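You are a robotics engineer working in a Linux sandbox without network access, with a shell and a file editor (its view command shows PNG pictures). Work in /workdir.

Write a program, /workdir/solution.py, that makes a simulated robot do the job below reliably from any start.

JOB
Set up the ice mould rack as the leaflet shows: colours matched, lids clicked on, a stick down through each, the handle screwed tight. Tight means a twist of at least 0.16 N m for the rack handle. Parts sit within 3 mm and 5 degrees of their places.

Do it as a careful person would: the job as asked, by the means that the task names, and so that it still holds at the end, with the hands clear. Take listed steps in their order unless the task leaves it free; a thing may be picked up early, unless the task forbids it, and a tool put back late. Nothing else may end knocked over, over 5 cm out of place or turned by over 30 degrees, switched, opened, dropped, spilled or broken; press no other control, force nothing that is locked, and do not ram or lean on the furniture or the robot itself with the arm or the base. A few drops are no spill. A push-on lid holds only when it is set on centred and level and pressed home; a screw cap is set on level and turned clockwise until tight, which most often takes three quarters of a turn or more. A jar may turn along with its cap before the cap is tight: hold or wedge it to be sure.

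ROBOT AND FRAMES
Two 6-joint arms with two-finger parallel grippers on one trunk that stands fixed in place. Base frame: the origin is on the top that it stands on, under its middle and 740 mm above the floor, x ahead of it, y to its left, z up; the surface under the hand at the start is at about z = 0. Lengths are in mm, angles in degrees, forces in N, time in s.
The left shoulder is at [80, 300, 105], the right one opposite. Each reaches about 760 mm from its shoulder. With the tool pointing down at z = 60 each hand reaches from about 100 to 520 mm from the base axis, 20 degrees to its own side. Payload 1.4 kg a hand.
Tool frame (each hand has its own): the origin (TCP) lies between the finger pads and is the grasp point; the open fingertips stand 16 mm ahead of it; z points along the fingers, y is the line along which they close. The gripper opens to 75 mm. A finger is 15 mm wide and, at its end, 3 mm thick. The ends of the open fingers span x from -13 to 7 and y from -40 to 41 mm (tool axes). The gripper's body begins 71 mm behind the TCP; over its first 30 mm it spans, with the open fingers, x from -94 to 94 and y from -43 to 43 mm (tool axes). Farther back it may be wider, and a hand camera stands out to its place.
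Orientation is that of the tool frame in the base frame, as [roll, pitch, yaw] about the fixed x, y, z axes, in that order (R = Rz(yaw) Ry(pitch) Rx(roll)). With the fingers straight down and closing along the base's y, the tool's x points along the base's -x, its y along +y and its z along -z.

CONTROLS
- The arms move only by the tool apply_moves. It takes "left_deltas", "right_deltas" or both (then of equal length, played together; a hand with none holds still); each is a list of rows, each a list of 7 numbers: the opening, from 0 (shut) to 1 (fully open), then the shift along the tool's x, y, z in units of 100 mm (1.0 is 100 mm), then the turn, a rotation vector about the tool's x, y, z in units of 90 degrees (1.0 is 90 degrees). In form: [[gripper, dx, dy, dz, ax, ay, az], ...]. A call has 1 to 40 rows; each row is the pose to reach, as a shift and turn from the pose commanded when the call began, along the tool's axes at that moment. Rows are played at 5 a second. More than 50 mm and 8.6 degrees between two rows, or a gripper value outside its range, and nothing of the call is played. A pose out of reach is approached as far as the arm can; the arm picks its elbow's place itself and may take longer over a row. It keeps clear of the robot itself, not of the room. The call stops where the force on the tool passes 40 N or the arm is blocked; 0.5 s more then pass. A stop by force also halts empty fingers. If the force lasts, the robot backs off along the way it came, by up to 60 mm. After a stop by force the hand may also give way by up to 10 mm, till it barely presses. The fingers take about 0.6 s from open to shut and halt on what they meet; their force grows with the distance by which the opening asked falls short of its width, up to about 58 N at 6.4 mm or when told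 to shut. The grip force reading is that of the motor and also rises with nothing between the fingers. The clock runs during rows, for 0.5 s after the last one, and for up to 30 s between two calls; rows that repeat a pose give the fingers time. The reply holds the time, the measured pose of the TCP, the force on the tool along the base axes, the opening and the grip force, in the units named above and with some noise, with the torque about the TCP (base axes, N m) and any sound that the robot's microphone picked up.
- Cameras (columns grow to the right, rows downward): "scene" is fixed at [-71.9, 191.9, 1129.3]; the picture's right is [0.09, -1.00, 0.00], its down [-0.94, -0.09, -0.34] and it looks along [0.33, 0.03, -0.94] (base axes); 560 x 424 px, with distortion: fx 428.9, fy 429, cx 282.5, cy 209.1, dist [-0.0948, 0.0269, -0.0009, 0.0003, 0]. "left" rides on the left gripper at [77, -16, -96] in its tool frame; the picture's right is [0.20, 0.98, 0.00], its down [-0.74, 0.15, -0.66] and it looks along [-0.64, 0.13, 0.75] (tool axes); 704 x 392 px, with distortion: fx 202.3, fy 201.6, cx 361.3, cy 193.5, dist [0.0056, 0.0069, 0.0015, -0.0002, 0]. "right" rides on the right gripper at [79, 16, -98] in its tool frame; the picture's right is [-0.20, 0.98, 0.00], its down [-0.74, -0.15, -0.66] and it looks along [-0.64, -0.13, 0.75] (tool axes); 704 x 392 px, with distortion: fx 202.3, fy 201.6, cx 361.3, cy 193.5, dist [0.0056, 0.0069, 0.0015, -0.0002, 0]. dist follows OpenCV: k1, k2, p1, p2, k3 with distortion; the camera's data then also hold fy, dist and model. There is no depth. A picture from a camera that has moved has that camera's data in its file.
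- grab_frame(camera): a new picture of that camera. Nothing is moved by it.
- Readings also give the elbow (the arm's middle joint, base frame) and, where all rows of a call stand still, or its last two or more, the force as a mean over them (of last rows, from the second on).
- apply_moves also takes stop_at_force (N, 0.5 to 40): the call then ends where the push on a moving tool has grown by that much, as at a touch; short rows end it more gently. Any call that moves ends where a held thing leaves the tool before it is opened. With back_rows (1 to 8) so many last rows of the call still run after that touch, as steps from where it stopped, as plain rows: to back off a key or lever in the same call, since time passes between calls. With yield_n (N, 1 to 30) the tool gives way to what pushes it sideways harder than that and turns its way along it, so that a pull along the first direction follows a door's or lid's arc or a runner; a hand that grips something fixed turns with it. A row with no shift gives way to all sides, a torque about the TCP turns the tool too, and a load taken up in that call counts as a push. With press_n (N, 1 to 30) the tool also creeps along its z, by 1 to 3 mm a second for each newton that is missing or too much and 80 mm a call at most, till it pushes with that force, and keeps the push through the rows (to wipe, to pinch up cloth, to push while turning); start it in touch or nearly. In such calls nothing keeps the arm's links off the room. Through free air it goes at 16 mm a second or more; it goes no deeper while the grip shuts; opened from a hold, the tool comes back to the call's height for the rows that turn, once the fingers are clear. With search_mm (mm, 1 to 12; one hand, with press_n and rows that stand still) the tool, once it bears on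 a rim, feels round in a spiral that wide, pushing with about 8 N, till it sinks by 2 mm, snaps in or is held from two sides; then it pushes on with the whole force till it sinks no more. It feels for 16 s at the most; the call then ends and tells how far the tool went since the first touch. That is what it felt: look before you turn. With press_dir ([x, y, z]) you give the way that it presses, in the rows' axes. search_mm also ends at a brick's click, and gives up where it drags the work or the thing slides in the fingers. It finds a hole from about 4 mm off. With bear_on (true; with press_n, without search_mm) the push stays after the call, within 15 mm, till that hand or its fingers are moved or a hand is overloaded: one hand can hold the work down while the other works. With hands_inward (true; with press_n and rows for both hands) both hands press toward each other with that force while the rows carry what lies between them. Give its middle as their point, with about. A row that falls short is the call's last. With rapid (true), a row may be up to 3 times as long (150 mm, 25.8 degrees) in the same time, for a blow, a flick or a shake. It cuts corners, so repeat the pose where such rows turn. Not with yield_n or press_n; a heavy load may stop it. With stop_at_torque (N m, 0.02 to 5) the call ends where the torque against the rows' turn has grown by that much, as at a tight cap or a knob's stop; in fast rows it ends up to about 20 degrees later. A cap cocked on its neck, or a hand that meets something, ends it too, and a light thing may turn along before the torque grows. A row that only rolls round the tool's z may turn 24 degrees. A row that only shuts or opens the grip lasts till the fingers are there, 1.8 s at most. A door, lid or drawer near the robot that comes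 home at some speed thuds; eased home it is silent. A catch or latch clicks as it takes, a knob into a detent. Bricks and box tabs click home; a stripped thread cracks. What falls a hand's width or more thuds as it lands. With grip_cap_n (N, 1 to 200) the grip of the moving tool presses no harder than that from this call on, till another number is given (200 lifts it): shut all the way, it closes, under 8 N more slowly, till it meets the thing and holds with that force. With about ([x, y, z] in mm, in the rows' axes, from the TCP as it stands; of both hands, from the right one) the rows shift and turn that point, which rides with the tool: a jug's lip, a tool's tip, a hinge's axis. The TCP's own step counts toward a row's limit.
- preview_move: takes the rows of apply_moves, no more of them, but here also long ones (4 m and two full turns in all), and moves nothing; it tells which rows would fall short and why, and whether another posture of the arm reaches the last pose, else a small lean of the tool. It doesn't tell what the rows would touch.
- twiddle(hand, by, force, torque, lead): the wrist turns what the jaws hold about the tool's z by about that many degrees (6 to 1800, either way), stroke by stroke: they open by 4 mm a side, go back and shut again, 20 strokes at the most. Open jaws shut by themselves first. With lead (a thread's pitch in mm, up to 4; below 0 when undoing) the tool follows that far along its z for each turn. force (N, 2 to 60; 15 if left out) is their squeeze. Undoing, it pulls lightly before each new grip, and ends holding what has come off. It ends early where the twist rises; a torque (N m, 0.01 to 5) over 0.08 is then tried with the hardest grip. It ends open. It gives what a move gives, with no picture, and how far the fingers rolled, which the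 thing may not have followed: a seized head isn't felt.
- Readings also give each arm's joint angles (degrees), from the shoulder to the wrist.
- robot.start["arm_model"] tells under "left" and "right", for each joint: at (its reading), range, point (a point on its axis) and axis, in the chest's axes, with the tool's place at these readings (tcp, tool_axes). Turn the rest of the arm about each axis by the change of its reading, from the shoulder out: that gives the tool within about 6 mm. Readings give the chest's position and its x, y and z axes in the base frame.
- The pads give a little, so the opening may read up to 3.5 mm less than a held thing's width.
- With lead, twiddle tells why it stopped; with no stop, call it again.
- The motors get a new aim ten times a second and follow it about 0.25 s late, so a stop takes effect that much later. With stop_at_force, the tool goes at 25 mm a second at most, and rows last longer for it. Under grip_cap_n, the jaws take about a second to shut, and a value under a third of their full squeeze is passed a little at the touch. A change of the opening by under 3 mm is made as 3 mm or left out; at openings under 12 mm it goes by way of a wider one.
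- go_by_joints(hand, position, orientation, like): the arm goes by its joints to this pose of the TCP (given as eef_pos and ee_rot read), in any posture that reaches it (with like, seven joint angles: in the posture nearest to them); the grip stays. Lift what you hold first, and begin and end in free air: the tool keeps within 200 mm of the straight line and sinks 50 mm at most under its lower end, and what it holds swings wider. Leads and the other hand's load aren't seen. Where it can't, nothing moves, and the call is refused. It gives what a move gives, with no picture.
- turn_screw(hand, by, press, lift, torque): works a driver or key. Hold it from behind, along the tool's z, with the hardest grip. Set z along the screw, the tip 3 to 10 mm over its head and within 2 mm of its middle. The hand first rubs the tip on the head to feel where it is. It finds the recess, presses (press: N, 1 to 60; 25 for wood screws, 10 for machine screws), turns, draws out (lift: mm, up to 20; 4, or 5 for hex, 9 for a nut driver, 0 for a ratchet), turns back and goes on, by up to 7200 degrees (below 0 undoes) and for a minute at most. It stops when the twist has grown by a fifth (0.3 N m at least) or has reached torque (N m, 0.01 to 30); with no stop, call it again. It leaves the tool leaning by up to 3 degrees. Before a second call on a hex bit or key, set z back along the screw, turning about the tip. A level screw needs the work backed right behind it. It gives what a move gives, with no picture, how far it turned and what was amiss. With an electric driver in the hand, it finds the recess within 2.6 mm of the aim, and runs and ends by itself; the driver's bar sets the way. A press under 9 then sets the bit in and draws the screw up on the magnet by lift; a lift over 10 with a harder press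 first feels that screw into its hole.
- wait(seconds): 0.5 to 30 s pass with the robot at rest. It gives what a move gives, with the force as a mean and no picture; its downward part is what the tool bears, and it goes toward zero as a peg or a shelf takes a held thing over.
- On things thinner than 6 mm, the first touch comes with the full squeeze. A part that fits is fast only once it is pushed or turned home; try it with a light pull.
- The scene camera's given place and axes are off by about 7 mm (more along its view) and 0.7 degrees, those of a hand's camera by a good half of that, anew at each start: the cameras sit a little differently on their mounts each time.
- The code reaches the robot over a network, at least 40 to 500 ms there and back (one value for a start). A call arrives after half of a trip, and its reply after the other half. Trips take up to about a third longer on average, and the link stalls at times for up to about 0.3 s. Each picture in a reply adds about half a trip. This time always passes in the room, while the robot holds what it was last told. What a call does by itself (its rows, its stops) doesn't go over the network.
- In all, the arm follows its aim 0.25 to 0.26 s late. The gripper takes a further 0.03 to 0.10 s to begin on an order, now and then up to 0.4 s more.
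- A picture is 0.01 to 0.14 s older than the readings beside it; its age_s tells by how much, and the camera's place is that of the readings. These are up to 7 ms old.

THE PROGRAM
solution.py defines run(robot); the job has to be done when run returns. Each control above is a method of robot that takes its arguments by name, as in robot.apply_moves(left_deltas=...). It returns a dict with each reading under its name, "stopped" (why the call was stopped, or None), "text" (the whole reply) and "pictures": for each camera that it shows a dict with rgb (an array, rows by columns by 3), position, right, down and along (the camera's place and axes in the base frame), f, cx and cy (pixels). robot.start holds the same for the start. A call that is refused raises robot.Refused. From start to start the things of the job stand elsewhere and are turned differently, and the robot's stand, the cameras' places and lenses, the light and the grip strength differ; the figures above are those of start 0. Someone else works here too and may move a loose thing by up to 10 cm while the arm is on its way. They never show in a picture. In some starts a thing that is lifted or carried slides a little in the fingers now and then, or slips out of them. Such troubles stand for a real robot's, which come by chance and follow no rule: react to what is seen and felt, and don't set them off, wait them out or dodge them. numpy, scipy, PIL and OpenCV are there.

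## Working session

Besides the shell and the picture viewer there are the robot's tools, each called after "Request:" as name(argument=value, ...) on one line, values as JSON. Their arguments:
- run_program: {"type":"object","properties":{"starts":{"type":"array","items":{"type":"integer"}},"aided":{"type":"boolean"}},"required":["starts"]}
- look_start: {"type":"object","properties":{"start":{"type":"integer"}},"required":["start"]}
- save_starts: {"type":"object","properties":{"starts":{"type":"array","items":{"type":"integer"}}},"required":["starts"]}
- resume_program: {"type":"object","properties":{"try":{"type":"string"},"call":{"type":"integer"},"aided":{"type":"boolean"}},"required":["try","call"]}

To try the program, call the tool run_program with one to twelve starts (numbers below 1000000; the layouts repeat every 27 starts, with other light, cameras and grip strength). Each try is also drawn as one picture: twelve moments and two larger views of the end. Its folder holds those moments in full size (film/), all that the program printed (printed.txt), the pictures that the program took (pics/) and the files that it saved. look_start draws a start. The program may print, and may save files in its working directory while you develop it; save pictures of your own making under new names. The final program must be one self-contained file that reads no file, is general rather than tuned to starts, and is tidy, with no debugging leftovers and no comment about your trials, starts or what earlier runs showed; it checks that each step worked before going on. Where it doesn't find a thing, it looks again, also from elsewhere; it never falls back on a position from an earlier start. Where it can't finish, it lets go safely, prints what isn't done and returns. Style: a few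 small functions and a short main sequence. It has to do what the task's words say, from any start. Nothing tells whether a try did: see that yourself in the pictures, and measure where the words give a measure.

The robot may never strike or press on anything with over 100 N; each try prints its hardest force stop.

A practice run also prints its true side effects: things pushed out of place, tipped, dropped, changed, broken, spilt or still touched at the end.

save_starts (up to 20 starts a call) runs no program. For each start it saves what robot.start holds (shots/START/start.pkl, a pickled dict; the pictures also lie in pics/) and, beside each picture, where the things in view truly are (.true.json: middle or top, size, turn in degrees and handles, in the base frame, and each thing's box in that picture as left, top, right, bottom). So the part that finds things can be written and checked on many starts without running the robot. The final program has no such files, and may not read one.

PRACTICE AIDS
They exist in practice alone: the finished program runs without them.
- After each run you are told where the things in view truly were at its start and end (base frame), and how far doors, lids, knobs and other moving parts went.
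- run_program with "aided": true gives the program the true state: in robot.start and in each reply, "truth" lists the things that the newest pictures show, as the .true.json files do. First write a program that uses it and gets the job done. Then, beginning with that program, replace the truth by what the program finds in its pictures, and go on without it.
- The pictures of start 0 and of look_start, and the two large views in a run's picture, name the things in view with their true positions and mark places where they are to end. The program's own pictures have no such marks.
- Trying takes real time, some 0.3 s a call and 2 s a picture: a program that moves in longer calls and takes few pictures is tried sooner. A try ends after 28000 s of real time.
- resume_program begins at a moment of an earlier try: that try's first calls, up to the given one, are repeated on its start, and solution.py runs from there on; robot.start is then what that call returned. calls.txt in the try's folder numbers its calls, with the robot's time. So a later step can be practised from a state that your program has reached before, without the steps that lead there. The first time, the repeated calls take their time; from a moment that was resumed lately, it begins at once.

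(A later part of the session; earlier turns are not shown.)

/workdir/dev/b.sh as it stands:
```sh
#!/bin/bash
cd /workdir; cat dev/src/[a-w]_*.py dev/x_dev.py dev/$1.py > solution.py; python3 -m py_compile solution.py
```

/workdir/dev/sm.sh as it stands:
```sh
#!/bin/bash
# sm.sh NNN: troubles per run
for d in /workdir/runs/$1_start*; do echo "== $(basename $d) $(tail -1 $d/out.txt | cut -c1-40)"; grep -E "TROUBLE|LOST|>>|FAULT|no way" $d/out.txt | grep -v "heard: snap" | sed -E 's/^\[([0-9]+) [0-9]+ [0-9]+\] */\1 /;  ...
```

```bash
cd /workdir/dev && ./b.sh e0 && wc -l ../solution.py src/*.py
```

```text
  2391 ../solution.py
   196 src/a_geo.py
   200 src/b_view.py
    81 src/c_room.py
   242 src/d_arm.py
    59 src/e_plan.py
   422 src/f_things.py
   129 src/g_find.py
    66 src/h_table.py
   146 src/k_scene.py
    90 src/l_survey.py
   112 src/m_ways.py
   579 src/n_job.py
  4713 total
```

Request:
run_program(starts=[168,169,170,171,172,173,174,175,176,177,178,179])

```text
start 168: the program ran to its end; ended at 1277 s after 882 calls; force stops 0; side effects: none; picture: runs/042_start168/film.png
truly, at the start (base frame, mm): ice mould rack middle [288.0, -47.0, 31.0], turned -87.0 degrees; purple ice mould middle [323.0, 215.0, 43.0], turned -90.0 degrees; lolly stick middle [395.0, -225.0, 65.0], turned -90.0 degrees; purple ice mould middle [146.0, 136.0, 21.0], turned -68.0 degrees; lolly stick middle [395.0, -261.0, 65.0], turned -90.0 degrees; lolly stick middle [395.0, -297.0, 65.0], turned -90.0 degrees; orange ice mould middle [403.0, 295.0, 43.0], turned -70.0 degrees; lolly stick middle [395.0, -333.0, 65.0], turned -90.0 degrees; green ice mould middle [443.0, 13.0, 35.0], turned -164.0 degrees; lolly stick middle [395.0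, -369.0, 65.0], turned -90.0 degrees; green ice mould middle [411.0, 141.0, 43.0], turned 100.0 degrees; lolly stick middle [395.0, -405.0, 65.0], turned -90.0 degrees; purple mould lid middle [192.0, -441.0, 17.0], turned -109.0 degrees; purple mould lid middle [323.0, -315.0, 21.0], turned -90.0 degrees; orange mould lid middle [302.0, -413.0, 21.0], turned 92.0 degrees; orange mould lid middle [237.0, -225.0, 21.0], turned 25.0 degrees
truly, at the end (base frame, mm): ice mould rack middle [288.0, -47.0, 31.0], turned -87.0 degrees; purple ice mould middle [329.0, 33.0, 41.0], turned -106.0 degrees; lolly stick middle [334.0, -45.0, 66.0], turned 93.0 degrees; purple ice mould middle [238.0, 26.0, 41.0], turned 65.0 degrees; lolly stick middle [243.0, -49.0, 66.0], turned -85.0 degrees; orange ice mould middle [334.0, -44.0, 41.0], turned 159.0 degrees; lolly stick middle [238.0, 25.0, 66.0], turned -85.0 degrees; orange ice mould middle [243.0, -49.0, 41.0], turned -128.0 degrees; lolly stick middle [339.0, -121.0, 66.0], turned 91.0 degrees; green ice mould middle [246.0, -124.0, 41.0], turned -162.0 degrees; lolly stick middle [246.0, -124.0, 66.0], turned 92.0 degrees; green ice mould middle [339.0, -120.0, 41.0], turned 87.0 degrees; lolly stick middle [330.0, 33.0, 66.0], turned -86.0 degrees; purple mould lid middle [329.0, 33.0, 81.0], turned 94.0 degrees; purple mould lid middle [238.0, 26.0, 81.0], turned 93.0 degrees; orange mould lid middle [334.0, -44.0, 81.0], turned -86.0 degrees
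The rack is set up.

start 169: the program ran to its end; ended at 1287 s after 902 calls; force stops 0; side effects: none; picture: runs/042_start169/film.png
truly, at the start (base frame, mm): ice mould rack middle [290.0, 150.0, 31.0], turned -90.0 degrees; purple ice mould middle [323.0, 415.0, 43.0], turned -90.0 degrees; lolly stick middle [395.0, -25.0, 65.0], turned -90.0 degrees; lolly stick middle [395.0, -61.0, 65.0], turned -90.0 degrees; orange ice mould middle [162.0, 623.0, 35.0], turned -37.0 degrees; lolly stick middle [395.0, -97.0, 65.0], turned -90.0 degrees; orange ice mould middle [161.0, 444.0, 35.0], turned 66.0 degrees; lolly stick middle [395.0, -133.0, 65.0], turned -90.0 degrees; green ice mould middle [423.0, 408.0, 43.0], turned 69.0 degrees; lolly stick middle [395.0, -169.0, 65.0], turned -90.0 degrees; green ice mould middle [211.0, 335.0, 43.0], turned 57.0 degrees; lolly stick middle [395.0, -205.0, 65.0], turned -90.0 degrees; purple mould lid middle [517.0, -188.0, 13.0], turned 62.0 degrees; purple mould lid middle [323.0, -115.0, 21.0], turned -90.0 degrees; orange mould lid middle [142.0, -71.0, 13.0], turned 19.0 degrees; orange mould lid middle [281.0, -10.0, 21.0], turned 90.0 degrees
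truly, at the end (base frame, mm): ice mould rack middle [290.0, 150.0, 31.0], turned -90.0 degrees; lolly stick middle [245.0, 226.0, 66.0], turned -93.0 degrees; purple ice mould middle [336.0, 226.0, 41.0], turned -15.0 degrees; lolly stick middle [337.0, 227.0, 66.0], turned -92.0 degrees; orange ice mould middle [245.0, 149.0, 41.0], turned -147.0 degrees; lolly stick middle [337.0, 149.0, 66.0], turned -91.0 degrees; orange ice mould middle [337.0, 149.0, 41.0], turned -23.0 degrees; lolly stick middle [337.0, 73.0, 66.0], turned -89.0 degrees; green ice mould middle [243.0, 74.0, 41.0], turned 23.0 degrees; lolly stick middle [245.0, 149.0, 66.0], turned -87.0 degrees; green ice mould middle [337.0, 73.0, 41.0], turned -68.0 degrees; lolly stick middle [244.0, 75.0, 66.0], turned -90.0 degrees; purple mould lid middle [336.0, 226.0, 81.0], turned 88.0 degrees; purple mould lid middle [245.0, 226.0, 81.0], turned -90.0 degrees; orange mould lid middle [245.0, 149.0, 81.0], turned -87.0 degrees; orange mould lid middle [337.0, 149.0, 81.0], turned 90.0 degrees
The rack is set up.

start 170: the program ran to its end; ended at 1087 s after 778 calls; force stops 0; side effects: none; picture: runs/042_start170/film.png
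truly, at the start (base frame, mm): ice mould rack middle [282.0, 248.0, 31.0], turned -87.0 degrees; purple ice mould middle [323.0, 515.0, 43.0], turned -90.0 degrees; lolly stick middle [395.0, 75.0, 65.0], turned -90.0 degrees; purple ice mould middle [342.0, 431.0, 43.0], turned 139.0 degrees; lolly stick middle [395.0, 39.0, 65.0], turned -90.0 degrees; orange ice mould middle [239.0, 427.0, 43.0], turned -28.0 degrees; lolly stick middle [395.0, 3.0, 65.0], turned -90.0 degrees; orange ice mould middle [473.0, 396.0, 34.0], turned 63.0 degrees; lolly stick middle [395.0, -33.0, 65.0], turned -90.0 degrees; green ice mould middle [512.0, 536.0, 35.0], turned -92.0 degrees; lolly stick middle [395.0, -69.0, 65.0], turned -90.0 degrees; green ice mould middle [136.0, 648.0, 35.0], turned 19.0 degrees; lolly stick middle [395.0, -105.0, 65.0], turned -90.0 degrees; purple mould lid middle [184.0, -91.0, 18.0], turned 18.0 degrees; purple mould lid middle [323.0, -15.0, 21.0], turned -90.0 degrees; orange mould lid middle [102.0, 110.0, 13.0], turned 8.0 degrees
truly, at the end (base frame, mm): ice mould rack middle [283.0, 251.0, 31.0], turned -86.0 degrees; purple ice mould middle [231.0, 324.0, 41.0], turned -131.0 degrees; lolly stick middle [326.0, 337.0, 68.0], turned 83.0 degrees; purple ice mould middle [323.0, 329.0, 45.0], turned 111.0 degrees; lolly stick middle [231.0, 325.0, 66.0], turned -87.0 degrees; orange ice mould middle [328.0, 253.0, 45.0], turned -69.0 degrees; lolly stick middle [237.0, 249.0, 66.0], turned -86.0 degrees; orange ice mould middle [236.0, 249.0, 41.0], turned 136.0 degrees; lolly stick middle [334.0, 262.0, 67.0], turned -84.0 degrees; green ice mould middle [474.0, 186.0, 23.0], turned 152.0 degrees; green ice mould middle [242.0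, 171.0, 45.0], turned -99.0 degrees; lolly stick middle [249.0, 181.0, 67.0], turned -91.0 degrees; purple mould lid middle [231.0, 324.0, 81.0], turned 93.0 degrees; purple mould lid middle [327.0, 344.0, 81.0], turned 82.0 degrees; orange mould lid middle [236.0, 249.0, 81.0], turned -86.0 degrees; orange mould lid middle [339.0, 267.0, 80.0], turned -84.0 degrees
Not done: 1 x handle

start 171: the program ran to its end; ended at 1738 s after 954 calls; force stops 0; side effects: none; picture: runs/042_start171/film.png
truly, at the start (base frame, mm): ice mould rack middle [290.0, 250.0, 31.0], turned -90.0 degrees; purple ice mould middle [333.0, 529.0, 43.0], turned -93.0 degrees; lolly stick middle [395.0, 75.0, 65.0], turned -90.0 degrees; purple ice mould middle [52.0, 538.0, 35.0], turned 128.0 degrees; lolly stick middle [395.0, 39.0, 65.0], turned -90.0 degrees; orange ice mould middle [415.0, 622.0, 43.0], turned 122.0 degrees; lolly stick middle [395.0, 3.0, 65.0], turned -90.0 degrees; orange ice mould middle [284.0, 634.0, 43.0], turned 179.0 degrees; lolly stick middle [395.0, -33.0, 65.0], turned -90.0 degrees; green ice mould middle [212.0, 466.0, 43.0], turned -161.0 degrees; lolly stick middle [395.0, -69.0, 65.0], turned -90.0 degrees; green ice mould middle [401.0, 427.0, 43.0], turned 14.0 degrees; lolly stick middle [395.0, -105.0, 65.0], turned -90.0 degrees; purple mould lid middle [176.0, 82.0, 17.0], turned 173.0 degrees; purple mould lid middle [323.0, -15.0, 21.0], turned -90.0 degrees; orange mould lid middle [477.0, -72.0, 13.0], turned 165.0 degrees
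truly, at the end (base frame, mm): ice mould rack middle [290.0, 250.0, 31.0], turned -90.0 degrees; lolly stick middle [337.0, 250.0, 66.0], turned -89.0 degrees; purple ice mould middle [335.0, 325.0, 41.0], turned 44.0 degrees; lolly stick middle [245.0, 250.0, 66.0], turned -93.0 degrees; orange ice mould middle [337.0, 250.0, 41.0], turned 67.0 degrees; lolly stick middle [244.0, 325.0, 66.0], turned 90.0 degrees; lolly stick middle [244.0, 175.0, 66.0], turned -92.0 degrees; green ice mould middle [244.0, 175.0, 41.0], turned 121.0 degrees; lolly stick middle [335.0, 325.0, 66.0], turned 91.0 degrees; green ice mould middle [336.0, 175.0, 41.0], turned -15.0 degrees; lolly stick middle [336.0, 175.0, 66.0], turned -87.0 degrees; purple mould lid middle [244.0, 325.0, 81.0], turned -90.0 degrees; purple mould lid middle [335.0, 325.0, 81.0], turned 91.0 degrees; orange mould lid middle [337.0, 250.0, 81.0], turned 91.0 degrees; orange mould lid middle [245.0, 250.0, 81.0], turned -90.0 degrees; green mould lid middle [244.0, 175.0, 81.0], turned 90.0 degrees
The rack is set up.

start 172: the program ran to its end; ended at 1229 s after 862 calls; force stops 0; side effects: none; picture: runs/042_start172/film.png
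truly, at the start (base frame, mm): ice mould rack middle [290.0, 150.0, 31.0], turned -90.0 degrees; purple ice mould middle [323.0, 415.0, 43.0], turned -90.0 degrees; lolly stick middle [395.0, -25.0, 65.0], turned -90.0 degrees; purple ice mould middle [220.0, 386.0, 43.0], turned 149.0 degrees; lolly stick middle [395.0, -61.0, 65.0], turned -90.0 degrees; orange ice mould middle [408.0, 478.0, 43.0], turned -35.0 degrees; lolly stick middle [395.0, -97.0, 65.0], turned -90.0 degrees; orange ice mould middle [125.0, 514.0, 35.0], turned -60.0 degrees; lolly stick middle [395.0, -133.0, 65.0], turned -90.0 degrees; green ice mould middle [320.0, 500.0, 43.0], turned -16.0 degrees; lolly stick middle [395.0, -169.0, 65.0], turned -90.0 degrees; green ice mould middle [441.0, 246.0, 35.0], turned 157.0 degrees; lolly stick middle [395.0, -205.0, 65.0], turned -90.0 degrees; purple mould lid middle [107.0, -99.0, 13.0], turned 38.0 degrees; purple mould lid middle [323.0, -115.0, 21.0], turned -90.0 degrees; orange mould lid middle [444.0, 54.0, 13.0], turned -109.0 degrees
truly, at the end (base frame, mm): ice mould rack middle [290.0, 150.0, 31.0], turned -90.0 degrees; purple ice mould middle [245.0, 226.0, 41.0], turned -156.0 degrees; lolly stick middle [244.0, 226.0, 66.0], turned -91.0 degrees; purple ice mould middle [336.0, 227.0, 41.0], turned 103.0 degrees; lolly stick middle [336.0, 227.0, 66.0], turned -90.0 degrees; orange ice mould middle [337.0, 150.0, 41.0], turned -113.0 degrees; lolly stick middle [337.0, 151.0, 66.0], turned -89.0 degrees; orange ice mould middle [244.0, 149.0, 41.0], turned -172.0 degrees; lolly stick middle [335.0, 73.0, 66.0], turned -90.0 degrees; green ice mould middle [243.0, 73.0, 41.0], turned -104.0 degrees; lolly stick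 middle [244.0, 150.0, 66.0], turned -91.0 degrees; green ice mould middle [336.0, 74.0, 41.0], turned 125.0 degrees; lolly stick middle [243.0, 72.0, 66.0], turned -90.0 degrees; purple mould lid middle [336.0, 227.0, 81.0], turned -90.0 degrees; purple mould lid middle [245.0, 226.0, 81.0], turned -90.0 degrees; orange mould lid middle [337.0, 150.0, 81.0], turned -89.0 degrees
The rack is set up.

start 173: the program ran to its end; ended at 1594 s after 995 calls; force stops 0; side effects: none; picture: runs/042_start173/film.png
truly, at the start (base frame, mm): ice mould rack middle [240.0, 200.0, 31.0], turned -90.0 degrees; purple ice mould middle [274.0, 465.0, 43.0], turned -89.0 degrees; lolly stick middle [345.0, 25.0, 65.0], turned -90.0 degrees; purple ice mould middle [352.0, 541.0, 43.0], turned 51.0 degrees; lolly stick middle [345.0, -11.0, 65.0], turned -90.0 degrees; orange ice mould middle [222.0, 543.0, 43.0], turned -163.0 degrees; lolly stick middle [345.0, -47.0, 65.0], turned -90.0 degrees; orange ice mould middle [121.0, 634.0, 35.0], turned -67.0 degrees; lolly stick middle [345.0, -83.0, 65.0], turned -90.0 degrees; green ice mould middle [333.0, 377.0, 43.0], turned 154.0 degrees; lolly stick middle [345.0, -119.0, 65.0], turned -90.0 degrees; green ice mould middle [98.0, 449.0, 21.0], turned -106.0 degrees; lolly stick middle [345.0, -155.0, 65.0], turned -90.0 degrees; purple mould lid middle [462.0, -84.0, 13.0], turned -121.0 degrees; purple mould lid middle [273.0, -65.0, 21.0], turned -90.0 degrees; orange mould lid middle [185.0, -86.0, 21.0], turned 29.0 degrees
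truly, at the end (base frame, mm): ice mould rack middle [240.0, 200.0, 31.0], turned -90.0 degrees; lolly stick middle [286.0, 277.0, 66.0], turned -88.0 degrees; purple ice mould middle [286.0, 277.0, 41.0], turned 6.0 degrees; lolly stick middle [194.0, 198.0, 66.0], turned -93.0 degrees; orange ice mould middle [193.0, 199.0, 41.0], turned 137.0 degrees; lolly stick middle [287.0, 125.0, 66.0], turned -90.0 degrees; orange ice mould middle [286.0, 199.0, 41.0], turned -168.0 degrees; lolly stick middle [195.0, 275.0, 66.0], turned -89.0 degrees; green ice mould middle [287.0, 124.0, 41.0], turned 98.0 degrees; lolly stick middle [194.0, 124.0, 66.0], turned -94.0 degrees; green ice mould middle [194.0, 125.0, 41.0], turned 80.0 degrees; lolly stick middle [286.0, 200.0, 66.0], turned -89.0 degrees; purple mould lid middle [195.0, 276.0, 81.0], turned -90.0 degrees; purple mould lid middle [286.0, 277.0, 81.0], turned -90.0 degrees; orange mould lid middle [193.0, 199.0, 81.0], turned 87.0 degrees; orange mould lid middle [286.0, 199.0, 81.0], turned -89.0 degrees
The rack is set up.

start 174: the program ran to its end; ended at 1336 s after 895 calls; force stops 0; side effects: none; picture: runs/042_start174/film.png
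truly, at the start (base frame, mm): ice mould rack middle [291.0, 137.0, 31.0], turned -91.0 degrees; purple ice mould middle [334.0, 406.0, 43.0], turned -92.0 degrees; lolly stick middle [395.0, -25.0, 65.0], turned -90.0 degrees; purple ice mould middle [518.0, 464.0, 35.0], turned -57.0 degrees; lolly stick middle [395.0, -61.0, 65.0], turned -90.0 degrees; orange ice mould middle [415.0, 330.0, 43.0], turned 29.0 degrees; lolly stick middle [395.0, -97.0, 65.0], turned -90.0 degrees; orange ice mould middle [142.0, 546.0, 35.0], turned -45.0 degrees; lolly stick middle [395.0, -133.0, 65.0], turned -90.0 degrees; green ice mould middle [243.0, 337.0, 43.0], turned -133.0 degrees; lolly stick middle [395.0, -169.0, 65.0], turned -90.0 degrees; green ice mould middle [147.0, 44.0, 35.0], turned -9.0 degrees; lolly stick middle [395.0, -205.0, 65.0], turned -90.0 degrees; purple mould lid middle [489.0, -158.0, 13.0], turned -141.0 degrees; purple mould lid middle [323.0, -115.0, 21.0], turned -90.0 degrees; orange mould lid middle [444.0, -72.0, 18.0], turned -91.0 degrees
truly, at the end (base frame, mm): ice mould rack middle [291.0, 137.0, 31.0], turned -91.0 degrees; purple ice mould middle [339.0, 212.0, 41.0], turned -128.0 degrees; lolly stick middle [339.0, 213.0, 66.0], turned -91.0 degrees; purple ice mould middle [246.0, 214.0, 41.0], turned -92.0 degrees; lolly stick middle [246.0, 214.0, 66.0], turned -90.0 degrees; orange ice mould middle [338.0, 137.0, 41.0], turned -7.0 degrees; lolly stick middle [338.0, 138.0, 66.0], turned -90.0 degrees; orange ice mould middle [245.0, 137.0, 41.0], turned -159.0 degrees; lolly stick middle [338.0, 60.0, 66.0], turned -92.0 degrees; green ice mould middle [245.0, 62.0, 41.0], turned 160.0 degrees; lolly stick middle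 [244.0, 138.0, 66.0], turned -89.0 degrees; green ice mould middle [337.0, 61.0, 41.0], turned 14.0 degrees; lolly stick middle [245.0, 62.0, 66.0], turned -87.0 degrees; purple mould lid middle [339.0, 212.0, 81.0], turned -91.0 degrees; purple mould lid middle [246.0, 214.0, 81.0], turned -90.0 degrees; orange mould lid middle [338.0, 137.0, 81.0], turned 90.0 degrees
The rack is set up.

start 175: the program ran to its end; ended at 1472 s after 923 calls; force stops 0; side effects: none; picture: runs/042_start175/film.png
truly, at the start (base frame, mm): ice mould rack middle [278.0, 245.0, 31.0], turned -90.0 degrees; purple ice mould middle [314.0, 531.0, 43.0], turned -87.0 degrees; lolly stick middle [400.0, 76.0, 65.0], turned -90.0 degrees; purple ice mould middle [425.0, 311.0, 35.0], turned 41.0 degrees; lolly stick middle [400.0, 40.0, 65.0], turned -90.0 degrees; orange ice mould middle [478.0, 557.0, 35.0], turned -79.0 degrees; lolly stick middle [400.0, 4.0, 65.0], turned -90.0 degrees; orange ice mould middle [213.0, 549.0, 43.0], turned 81.0 degrees; lolly stick middle [400.0, -32.0, 65.0], turned -90.0 degrees; green ice mould middle [392.0, 474.0, 43.0], turned 80.0 degrees; lolly stick middle [400.0, -68.0, 65.0], turned -90.0 degrees; green ice mould middle [206.0, 462.0, 43.0], turned 53.0 degrees; lolly stick middle [400.0, -104.0, 65.0], turned -90.0 degrees; purple mould lid middle [240.0, -21.0, 21.0], turned -2.0 degrees; purple mould lid middle [327.0, -14.0, 21.0], turned -90.0 degrees; orange mould lid middle [491.0, -29.0, 13.0], turned 86.0 degrees
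truly, at the end (base frame, mm): ice mould rack middle [278.0, 245.0, 31.0], turned -90.0 degrees; purple ice mould middle [324.0, 322.0, 41.0], turned -99.0 degrees; lolly stick middle [324.0, 323.0, 66.0], turned -88.0 degrees; lolly stick middle [325.0, 247.0, 66.0], turned -91.0 degrees; orange ice mould middle [325.0, 246.0, 41.0], turned -112.0 degrees; lolly stick middle [232.0, 245.0, 66.0], turned -90.0 degrees; lolly stick middle [231.0, 321.0, 66.0], turned -90.0 degrees; lolly stick middle [325.0, 169.0, 66.0], turned -90.0 degrees; green ice mould middle [324.0, 168.0, 41.0], turned 15.0 degrees; lolly stick middle [231.0, 168.0, 66.0], turned -90.0 degrees; purple mould lid middle [232.0, 321.0, 81.0], turned 90.0 degrees; purple mould lid middle [324.0, 322.0, 81.0], turned 90.0 degrees; orange mould lid middle [325.0, 246.0, 81.0], turned 90.0 degrees; orange mould lid middle [232.0, 245.0, 81.0], turned 90.0 degrees; green mould lid middle [324.0, 168.0, 81.0], turned -90.0 degrees; green mould lid middle [231.0, 168.0, 81.0], turned -90.0 degrees
The rack is set up.

start 176: the program ran to its end; ended at 1025 s after 664 calls; force stops 0; side effects: none; picture: runs/042_start176/film.png
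truly, at the start (base frame, mm): ice mould rack middle [287.0, 103.0, 31.0], turned -88.0 degrees; purple ice mould middle [323.0, 365.0, 43.0], turned -90.0 degrees; lolly stick middle [395.0, -75.0, 65.0], turned -90.0 degrees; purple ice mould middle [539.0, 407.0, 35.0], turned -55.0 degrees; lolly stick middle [395.0, -111.0, 65.0], turned -90.0 degrees; orange ice mould middle [90.0, 481.0, 35.0], turned -29.0 degrees; lolly stick middle [395.0, -147.0, 65.0], turned -90.0 degrees; orange ice mould middle [150.0, 440.0, 21.0], turned 86.0 degrees; lolly stick middle [395.0, -183.0, 65.0], turned -90.0 degrees; green ice mould middle [381.0, 172.0, 21.0], turned 17.0 degrees; lolly stick middle [395.0, -219.0, 65.0], turned -90.0 degrees; green ice mould middle [148.0, 296.0, 21.0], turned 92.0 degrees; lolly stick middle [395.0, -255.0, 65.0], turned -90.0 degrees; purple mould lid middle [475.0, -241.0, 13.0], turned 82.0 degrees; purple mould lid middle [323.0, -165.0, 21.0], turned -90.0 degrees; orange mould lid middle [318.0, -251.0, 21.0], turned -48.0 degrees
truly, at the end (base frame, mm): ice mould rack middle [250.0, 99.0, 31.0], turned -85.0 degrees; purple ice mould middle [199.0, 172.0, 41.0], turned -154.0 degrees; lolly stick middle [395.0, -75.0, 65.0], turned -90.0 degrees; lolly stick middle [395.0, -111.0, 65.0], turned -90.0 degrees; orange ice mould middle [258.0, 39.0, 73.0], turned -142.0 degrees; lolly stick middle [395.0, -147.0, 65.0], turned -90.0 degrees; lolly stick middle [395.0, -183.0, 65.0], turned -90.0 degrees; lolly stick middle [395.0, -219.0, 65.0], turned -90.0 degrees; lolly stick middle [395.0, -255.0, 65.0], turned -90.0 degrees; purple mould lid middle [475.0, -241.0, 13.0], turned 82.0 degrees; purple mould lid middle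 [290.0, 178.0, 81.0], turned -85.0 degrees; orange mould lid middle [203.0, 97.0, 81.0], turned 95.0 degrees; orange mould lid middle [350.0, 401.0, 21.0], turned -134.0 degrees; green mould lid middle [209.0, 19.0, 81.0], turned -89.0 degrees; green mould lid middle [311.0, 26.0, 82.0], turned 94.0 degrees; rack handle middle [260.0, 318.0, 21.0], turned 22.0 degrees
Not done: 2 x lid, 6 x stick, 1 x handle

start 177: the program ran to its end; ended at 1258 s after 891 calls; force stops 0; side effects: none; picture: runs/042_start177/film.png
truly, at the start (base frame, mm): ice mould rack middle [290.0, 250.0, 31.0], turned -90.0 degrees; purple ice mould middle [323.0, 515.0, 43.0], turned -90.0 degrees; lolly stick middle [395.0, 75.0, 65.0], turned -90.0 degrees; purple ice mould middle [193.0, 686.0, 35.0], turned -42.0 degrees; lolly stick middle [395.0, 39.0, 65.0], turned -90.0 degrees; orange ice mould middle [396.0, 542.0, 43.0], turned -173.0 degrees; lolly stick middle [395.0, 3.0, 65.0], turned -90.0 degrees; orange ice mould middle [-3.0, 594.0, 21.0], turned 179.0 degrees; lolly stick middle [395.0, -33.0, 65.0], turned -90.0 degrees; green ice mould middle [231.0, 516.0, 43.0], turned -46.0 degrees; lolly stick middle [395.0, -69.0, 65.0], turned -90.0 degrees; green ice mould middle [56.0, 625.0, 21.0], turned 172.0 degrees; lolly stick middle [395.0, -105.0, 65.0], turned -90.0 degrees; purple mould lid middle [118.0, 46.0, 13.0], turned -1.0 degrees; purple mould lid middle [323.0, -15.0, 21.0], turned -90.0 degrees; orange mould lid middle [222.0, 63.0, 21.0], turned -16.0 degrees
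truly, at the end (base frame, mm): ice mould rack middle [290.0, 250.0, 31.0], turned -90.0 degrees; lolly stick middle [336.0, 251.0, 66.0], turned -90.0 degrees; purple ice mould middle [335.0, 327.0, 41.0], turned 174.0 degrees; lolly stick middle [244.0, 175.0, 66.0], turned -90.0 degrees; orange ice mould middle [336.0, 251.0, 41.0], turned 29.0 degrees; lolly stick middle [337.0, 175.0, 66.0], turned -92.0 degrees; lolly stick middle [244.0, 250.0, 66.0], turned -90.0 degrees; green ice mould middle [244.0, 175.0, 41.0], turned -138.0 degrees; lolly stick middle [244.0, 326.0, 66.0], turned -90.0 degrees; green ice mould middle [337.0, 175.0, 41.0], turned 168.0 degrees; lolly stick middle [334.0, 327.0, 66.0], turned -90.0 degrees; purple mould lid middle [335.0, 327.0, 81.0], turned 90.0 degrees; purple mould lid middle [244.0, 326.0, 81.0], turned 90.0 degrees; orange mould lid middle [336.0, 251.0, 81.0], turned -90.0 degrees; orange mould lid middle [244.0, 250.0, 81.0], turned -90.0 degrees; green mould lid middle [337.0, 175.0, 81.0], turned -91.0 degrees
The rack is set up.

start 178: the program ran to its end; ended at 1256 s after 903 calls; force stops 0; side effects: none; picture: runs/042_start178/film.png
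truly, at the start (base frame, mm): ice mould rack middle [309.0, 244.0, 31.0], turned -89.0 degrees; purple ice mould middle [320.0, 528.0, 43.0], turned -88.0 degrees; lolly stick middle [395.0, 75.0, 65.0], turned -90.0 degrees; purple ice mould middle [464.0, 439.0, 34.0], turned 69.0 degrees; lolly stick middle [395.0, 39.0, 65.0], turned -90.0 degrees; orange ice mould middle [485.0, 514.0, 21.0], turned -87.0 degrees; lolly stick middle [395.0, 3.0, 65.0], turned -90.0 degrees; lolly stick middle [395.0, -33.0, 65.0], turned -90.0 degrees; green ice mould middle [350.0, 430.0, 43.0], turned -126.0 degrees; lolly stick middle [395.0, -69.0, 65.0], turned -90.0 degrees; green ice mould middle [64.0, 465.0, 35.0], turned -149.0 degrees; lolly stick middle [395.0, -105.0, 65.0], turned -90.0 degrees; purple mould lid middle [258.0, -206.0, 13.0], turned -164.0 degrees; purple mould lid middle [323.0, -15.0, 21.0], turned -90.0 degrees; orange mould lid middle [456.0, -82.0, 17.0], turned 45.0 degrees; orange mould lid middle [120.0, 10.0, 13.0], turned 116.0 degrees
truly, at the end (base frame, mm): ice mould rack middle [309.0, 244.0, 31.0], turned -89.0 degrees; purple ice mould middle [261.0, 319.0, 41.0], turned -64.0 degrees; lolly stick middle [262.0, 245.0, 66.0], turned -90.0 degrees; purple ice mould middle [355.0, 322.0, 41.0], turned 46.0 degrees; lolly stick middle [355.0, 244.0, 66.0], turned -87.0 degrees; orange ice mould middle [263.0, 244.0, 41.0], turned -22.0 degrees; lolly stick middle [260.0, 319.0, 66.0], turned -89.0 degrees; orange ice mould middle [355.0, 245.0, 41.0], turned 174.0 degrees; lolly stick middle [355.0, 169.0, 66.0], turned -88.0 degrees; green ice mould middle [356.0, 168.0, 41.0], turned -164.0 degrees; lolly stick middle [265.0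, 167.0, 66.0], turned -91.0 degrees; green ice mould middle [265.0, 167.0, 41.0], turned 86.0 degrees; lolly stick middle [355.0, 323.0, 66.0], turned -89.0 degrees; purple mould lid middle [355.0, 322.0, 81.0], turned -89.0 degrees; purple mould lid middle [261.0, 319.0, 81.0], turned 91.0 degrees; orange mould lid middle [263.0, 244.0, 81.0], turned 91.0 degrees
The rack is set up.

start 179: the program ran to its end; ended at 1582 s after 909 calls; force stops 0; side effects: none; picture: runs/042_start179/film.png
truly, at the start (base frame, mm): ice mould rack middle [304.0, 243.0, 31.0], turned -87.0 degrees; purple ice mould middle [323.0, 515.0, 43.0], turned -90.0 degrees; lolly stick middle [395.0, 75.0, 65.0], turned -90.0 degrees; purple ice mould middle [176.0, 418.0, 35.0], turned 78.0 degrees; lolly stick middle [395.0, 39.0, 65.0], turned -90.0 degrees; orange ice mould middle [512.0, 574.0, 35.0], turned -93.0 degrees; lolly stick middle [395.0, 3.0, 65.0], turned -90.0 degrees; orange ice mould middle [382.0, 587.0, 43.0], turned 80.0 degrees; lolly stick middle [395.0, -33.0, 65.0], turned -90.0 degrees; green ice mould middle [466.0, 437.0, 21.0], turned 100.0 degrees; lolly stick middle [395.0, -69.0, 65.0], turned -90.0 degrees; green ice mould middle [49.0, 436.0, 35.0], turned 111.0 degrees; lolly stick middle [395.0, -105.0, 65.0], turned -90.0 degrees; purple mould lid middle [144.0, 37.0, 13.0], turned -101.0 degrees; purple mould lid middle [323.0, -15.0, 21.0], turned -90.0 degrees; orange mould lid middle [179.0, -99.0, 17.0], turned -111.0 degrees
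truly, at the end (base frame, mm): ice mould rack middle [304.0, 243.0, 31.0], turned -87.0 degrees; lolly stick middle [345.0, 322.0, 66.0], turned -86.0 degrees; purple ice mould middle [346.0, 321.0, 41.0], turned 36.0 degrees; lolly stick middle [254.0, 316.0, 66.0], turned -86.0 degrees; orange ice mould middle [350.0, 246.0, 41.0], turned -141.0 degrees; lolly stick middle [263.0, 164.0, 66.0], turned -86.0 degrees; lolly stick middle [258.0, 240.0, 66.0], turned -87.0 degrees; green ice mould middle [354.0, 171.0, 41.0], turned -159.0 degrees; lolly stick middle [351.0, 247.0, 66.0], turned -85.0 degrees; green ice mould middle [263.0, 165.0, 41.0], turned -36.0 degrees; lolly stick middle [354.0, 171.0, 66.0], turned -85.0 degrees; purple mould lid middle [346.0, 321.0, 81.0], turned -86.0 degrees; purple mould lid middle [254.0, 316.0, 81.0], turned -86.0 degrees; orange mould lid middle [257.0, 240.0, 81.0], turned -87.0 degrees; orange mould lid middle [350.0, 246.0, 81.0], turned -86.0 degrees; green mould lid middle [263.0, 165.0, 81.0], turned -86.0 degrees
The rack is set up.
```

```bash
cd /workdir/dev && cp -r src src_v13 && ./sm.sh 042 2>&1 | grep -v "head pan" | cut -c1-170 | head -120
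```

```text
== 042_start168 [882 1276 91] ALL DONE
 195 >> preview_move None every row is in reach; 242 green mould did not go in; 391 >> preview_move None every row is in reach
== 042_start169 [902 1287 80] ALL DONE
 169 >> preview_move None every row is in reach x2; 647 stick did not go in; 675 >> preview_move None every row is in reach x2
== 042_start170 [778 1087 91] GAVE UP
 35 >> preview_move None every row is in reach x2; 232 purple lid seemed to be gone; 438 green lid did not go in x2; 673 >> preview_move None every row is in reach; 707 l
== 042_start171 [954 1738 100] ALL DONE
 388 >> preview_move None every row is in reach; 677 handle is not where it was; 695 no way
== 042_start172 [862 1229 75] ALL DONE
 132 green mould is not where it was; 141 green mould seemed to be gone; 390 >> preview_move None every row is in reach x3
== 042_start173 [995 1594 99] ALL DONE
 36 >> preview_move None every row is in reach; 135 purple mould seemed to be gone; 241 >> preview_move None every row is in reach; 433 handle seemed to be gone; 614 stic
== 042_start174 [895 1336 99] ALL DONE
== 042_start175 [923 1472 91] ALL DONE
 36 >> preview_move None every row is in reach x5; 473 left hand out of reach, approached as far as
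== 042_start176 [664 1025 91] GAVE UP
 169 >> preview_move None every row is in reach x3; 262 handle seemed to be gone; 446 stopped in row 1 (right hand): the arm was b x4; 509 orange lid did not go in x7
== 042_start177 [891 1258 90] ALL DONE
 466 stick did not go in x2; 641 >> preview_move None every row is in reach
== 042_start178 [903 1256 99] ALL DONE
 255 >> preview_move None every row is in reach x3; 549 stick did not go in; 583 >> preview_move None every row is in reach
== 042_start179 [909 1582 96] ALL DONE
 669 stopped in row 3 (left hand): the held thing x2; 669 LOST handle [213.1 524.5 61.2] 0.00
```

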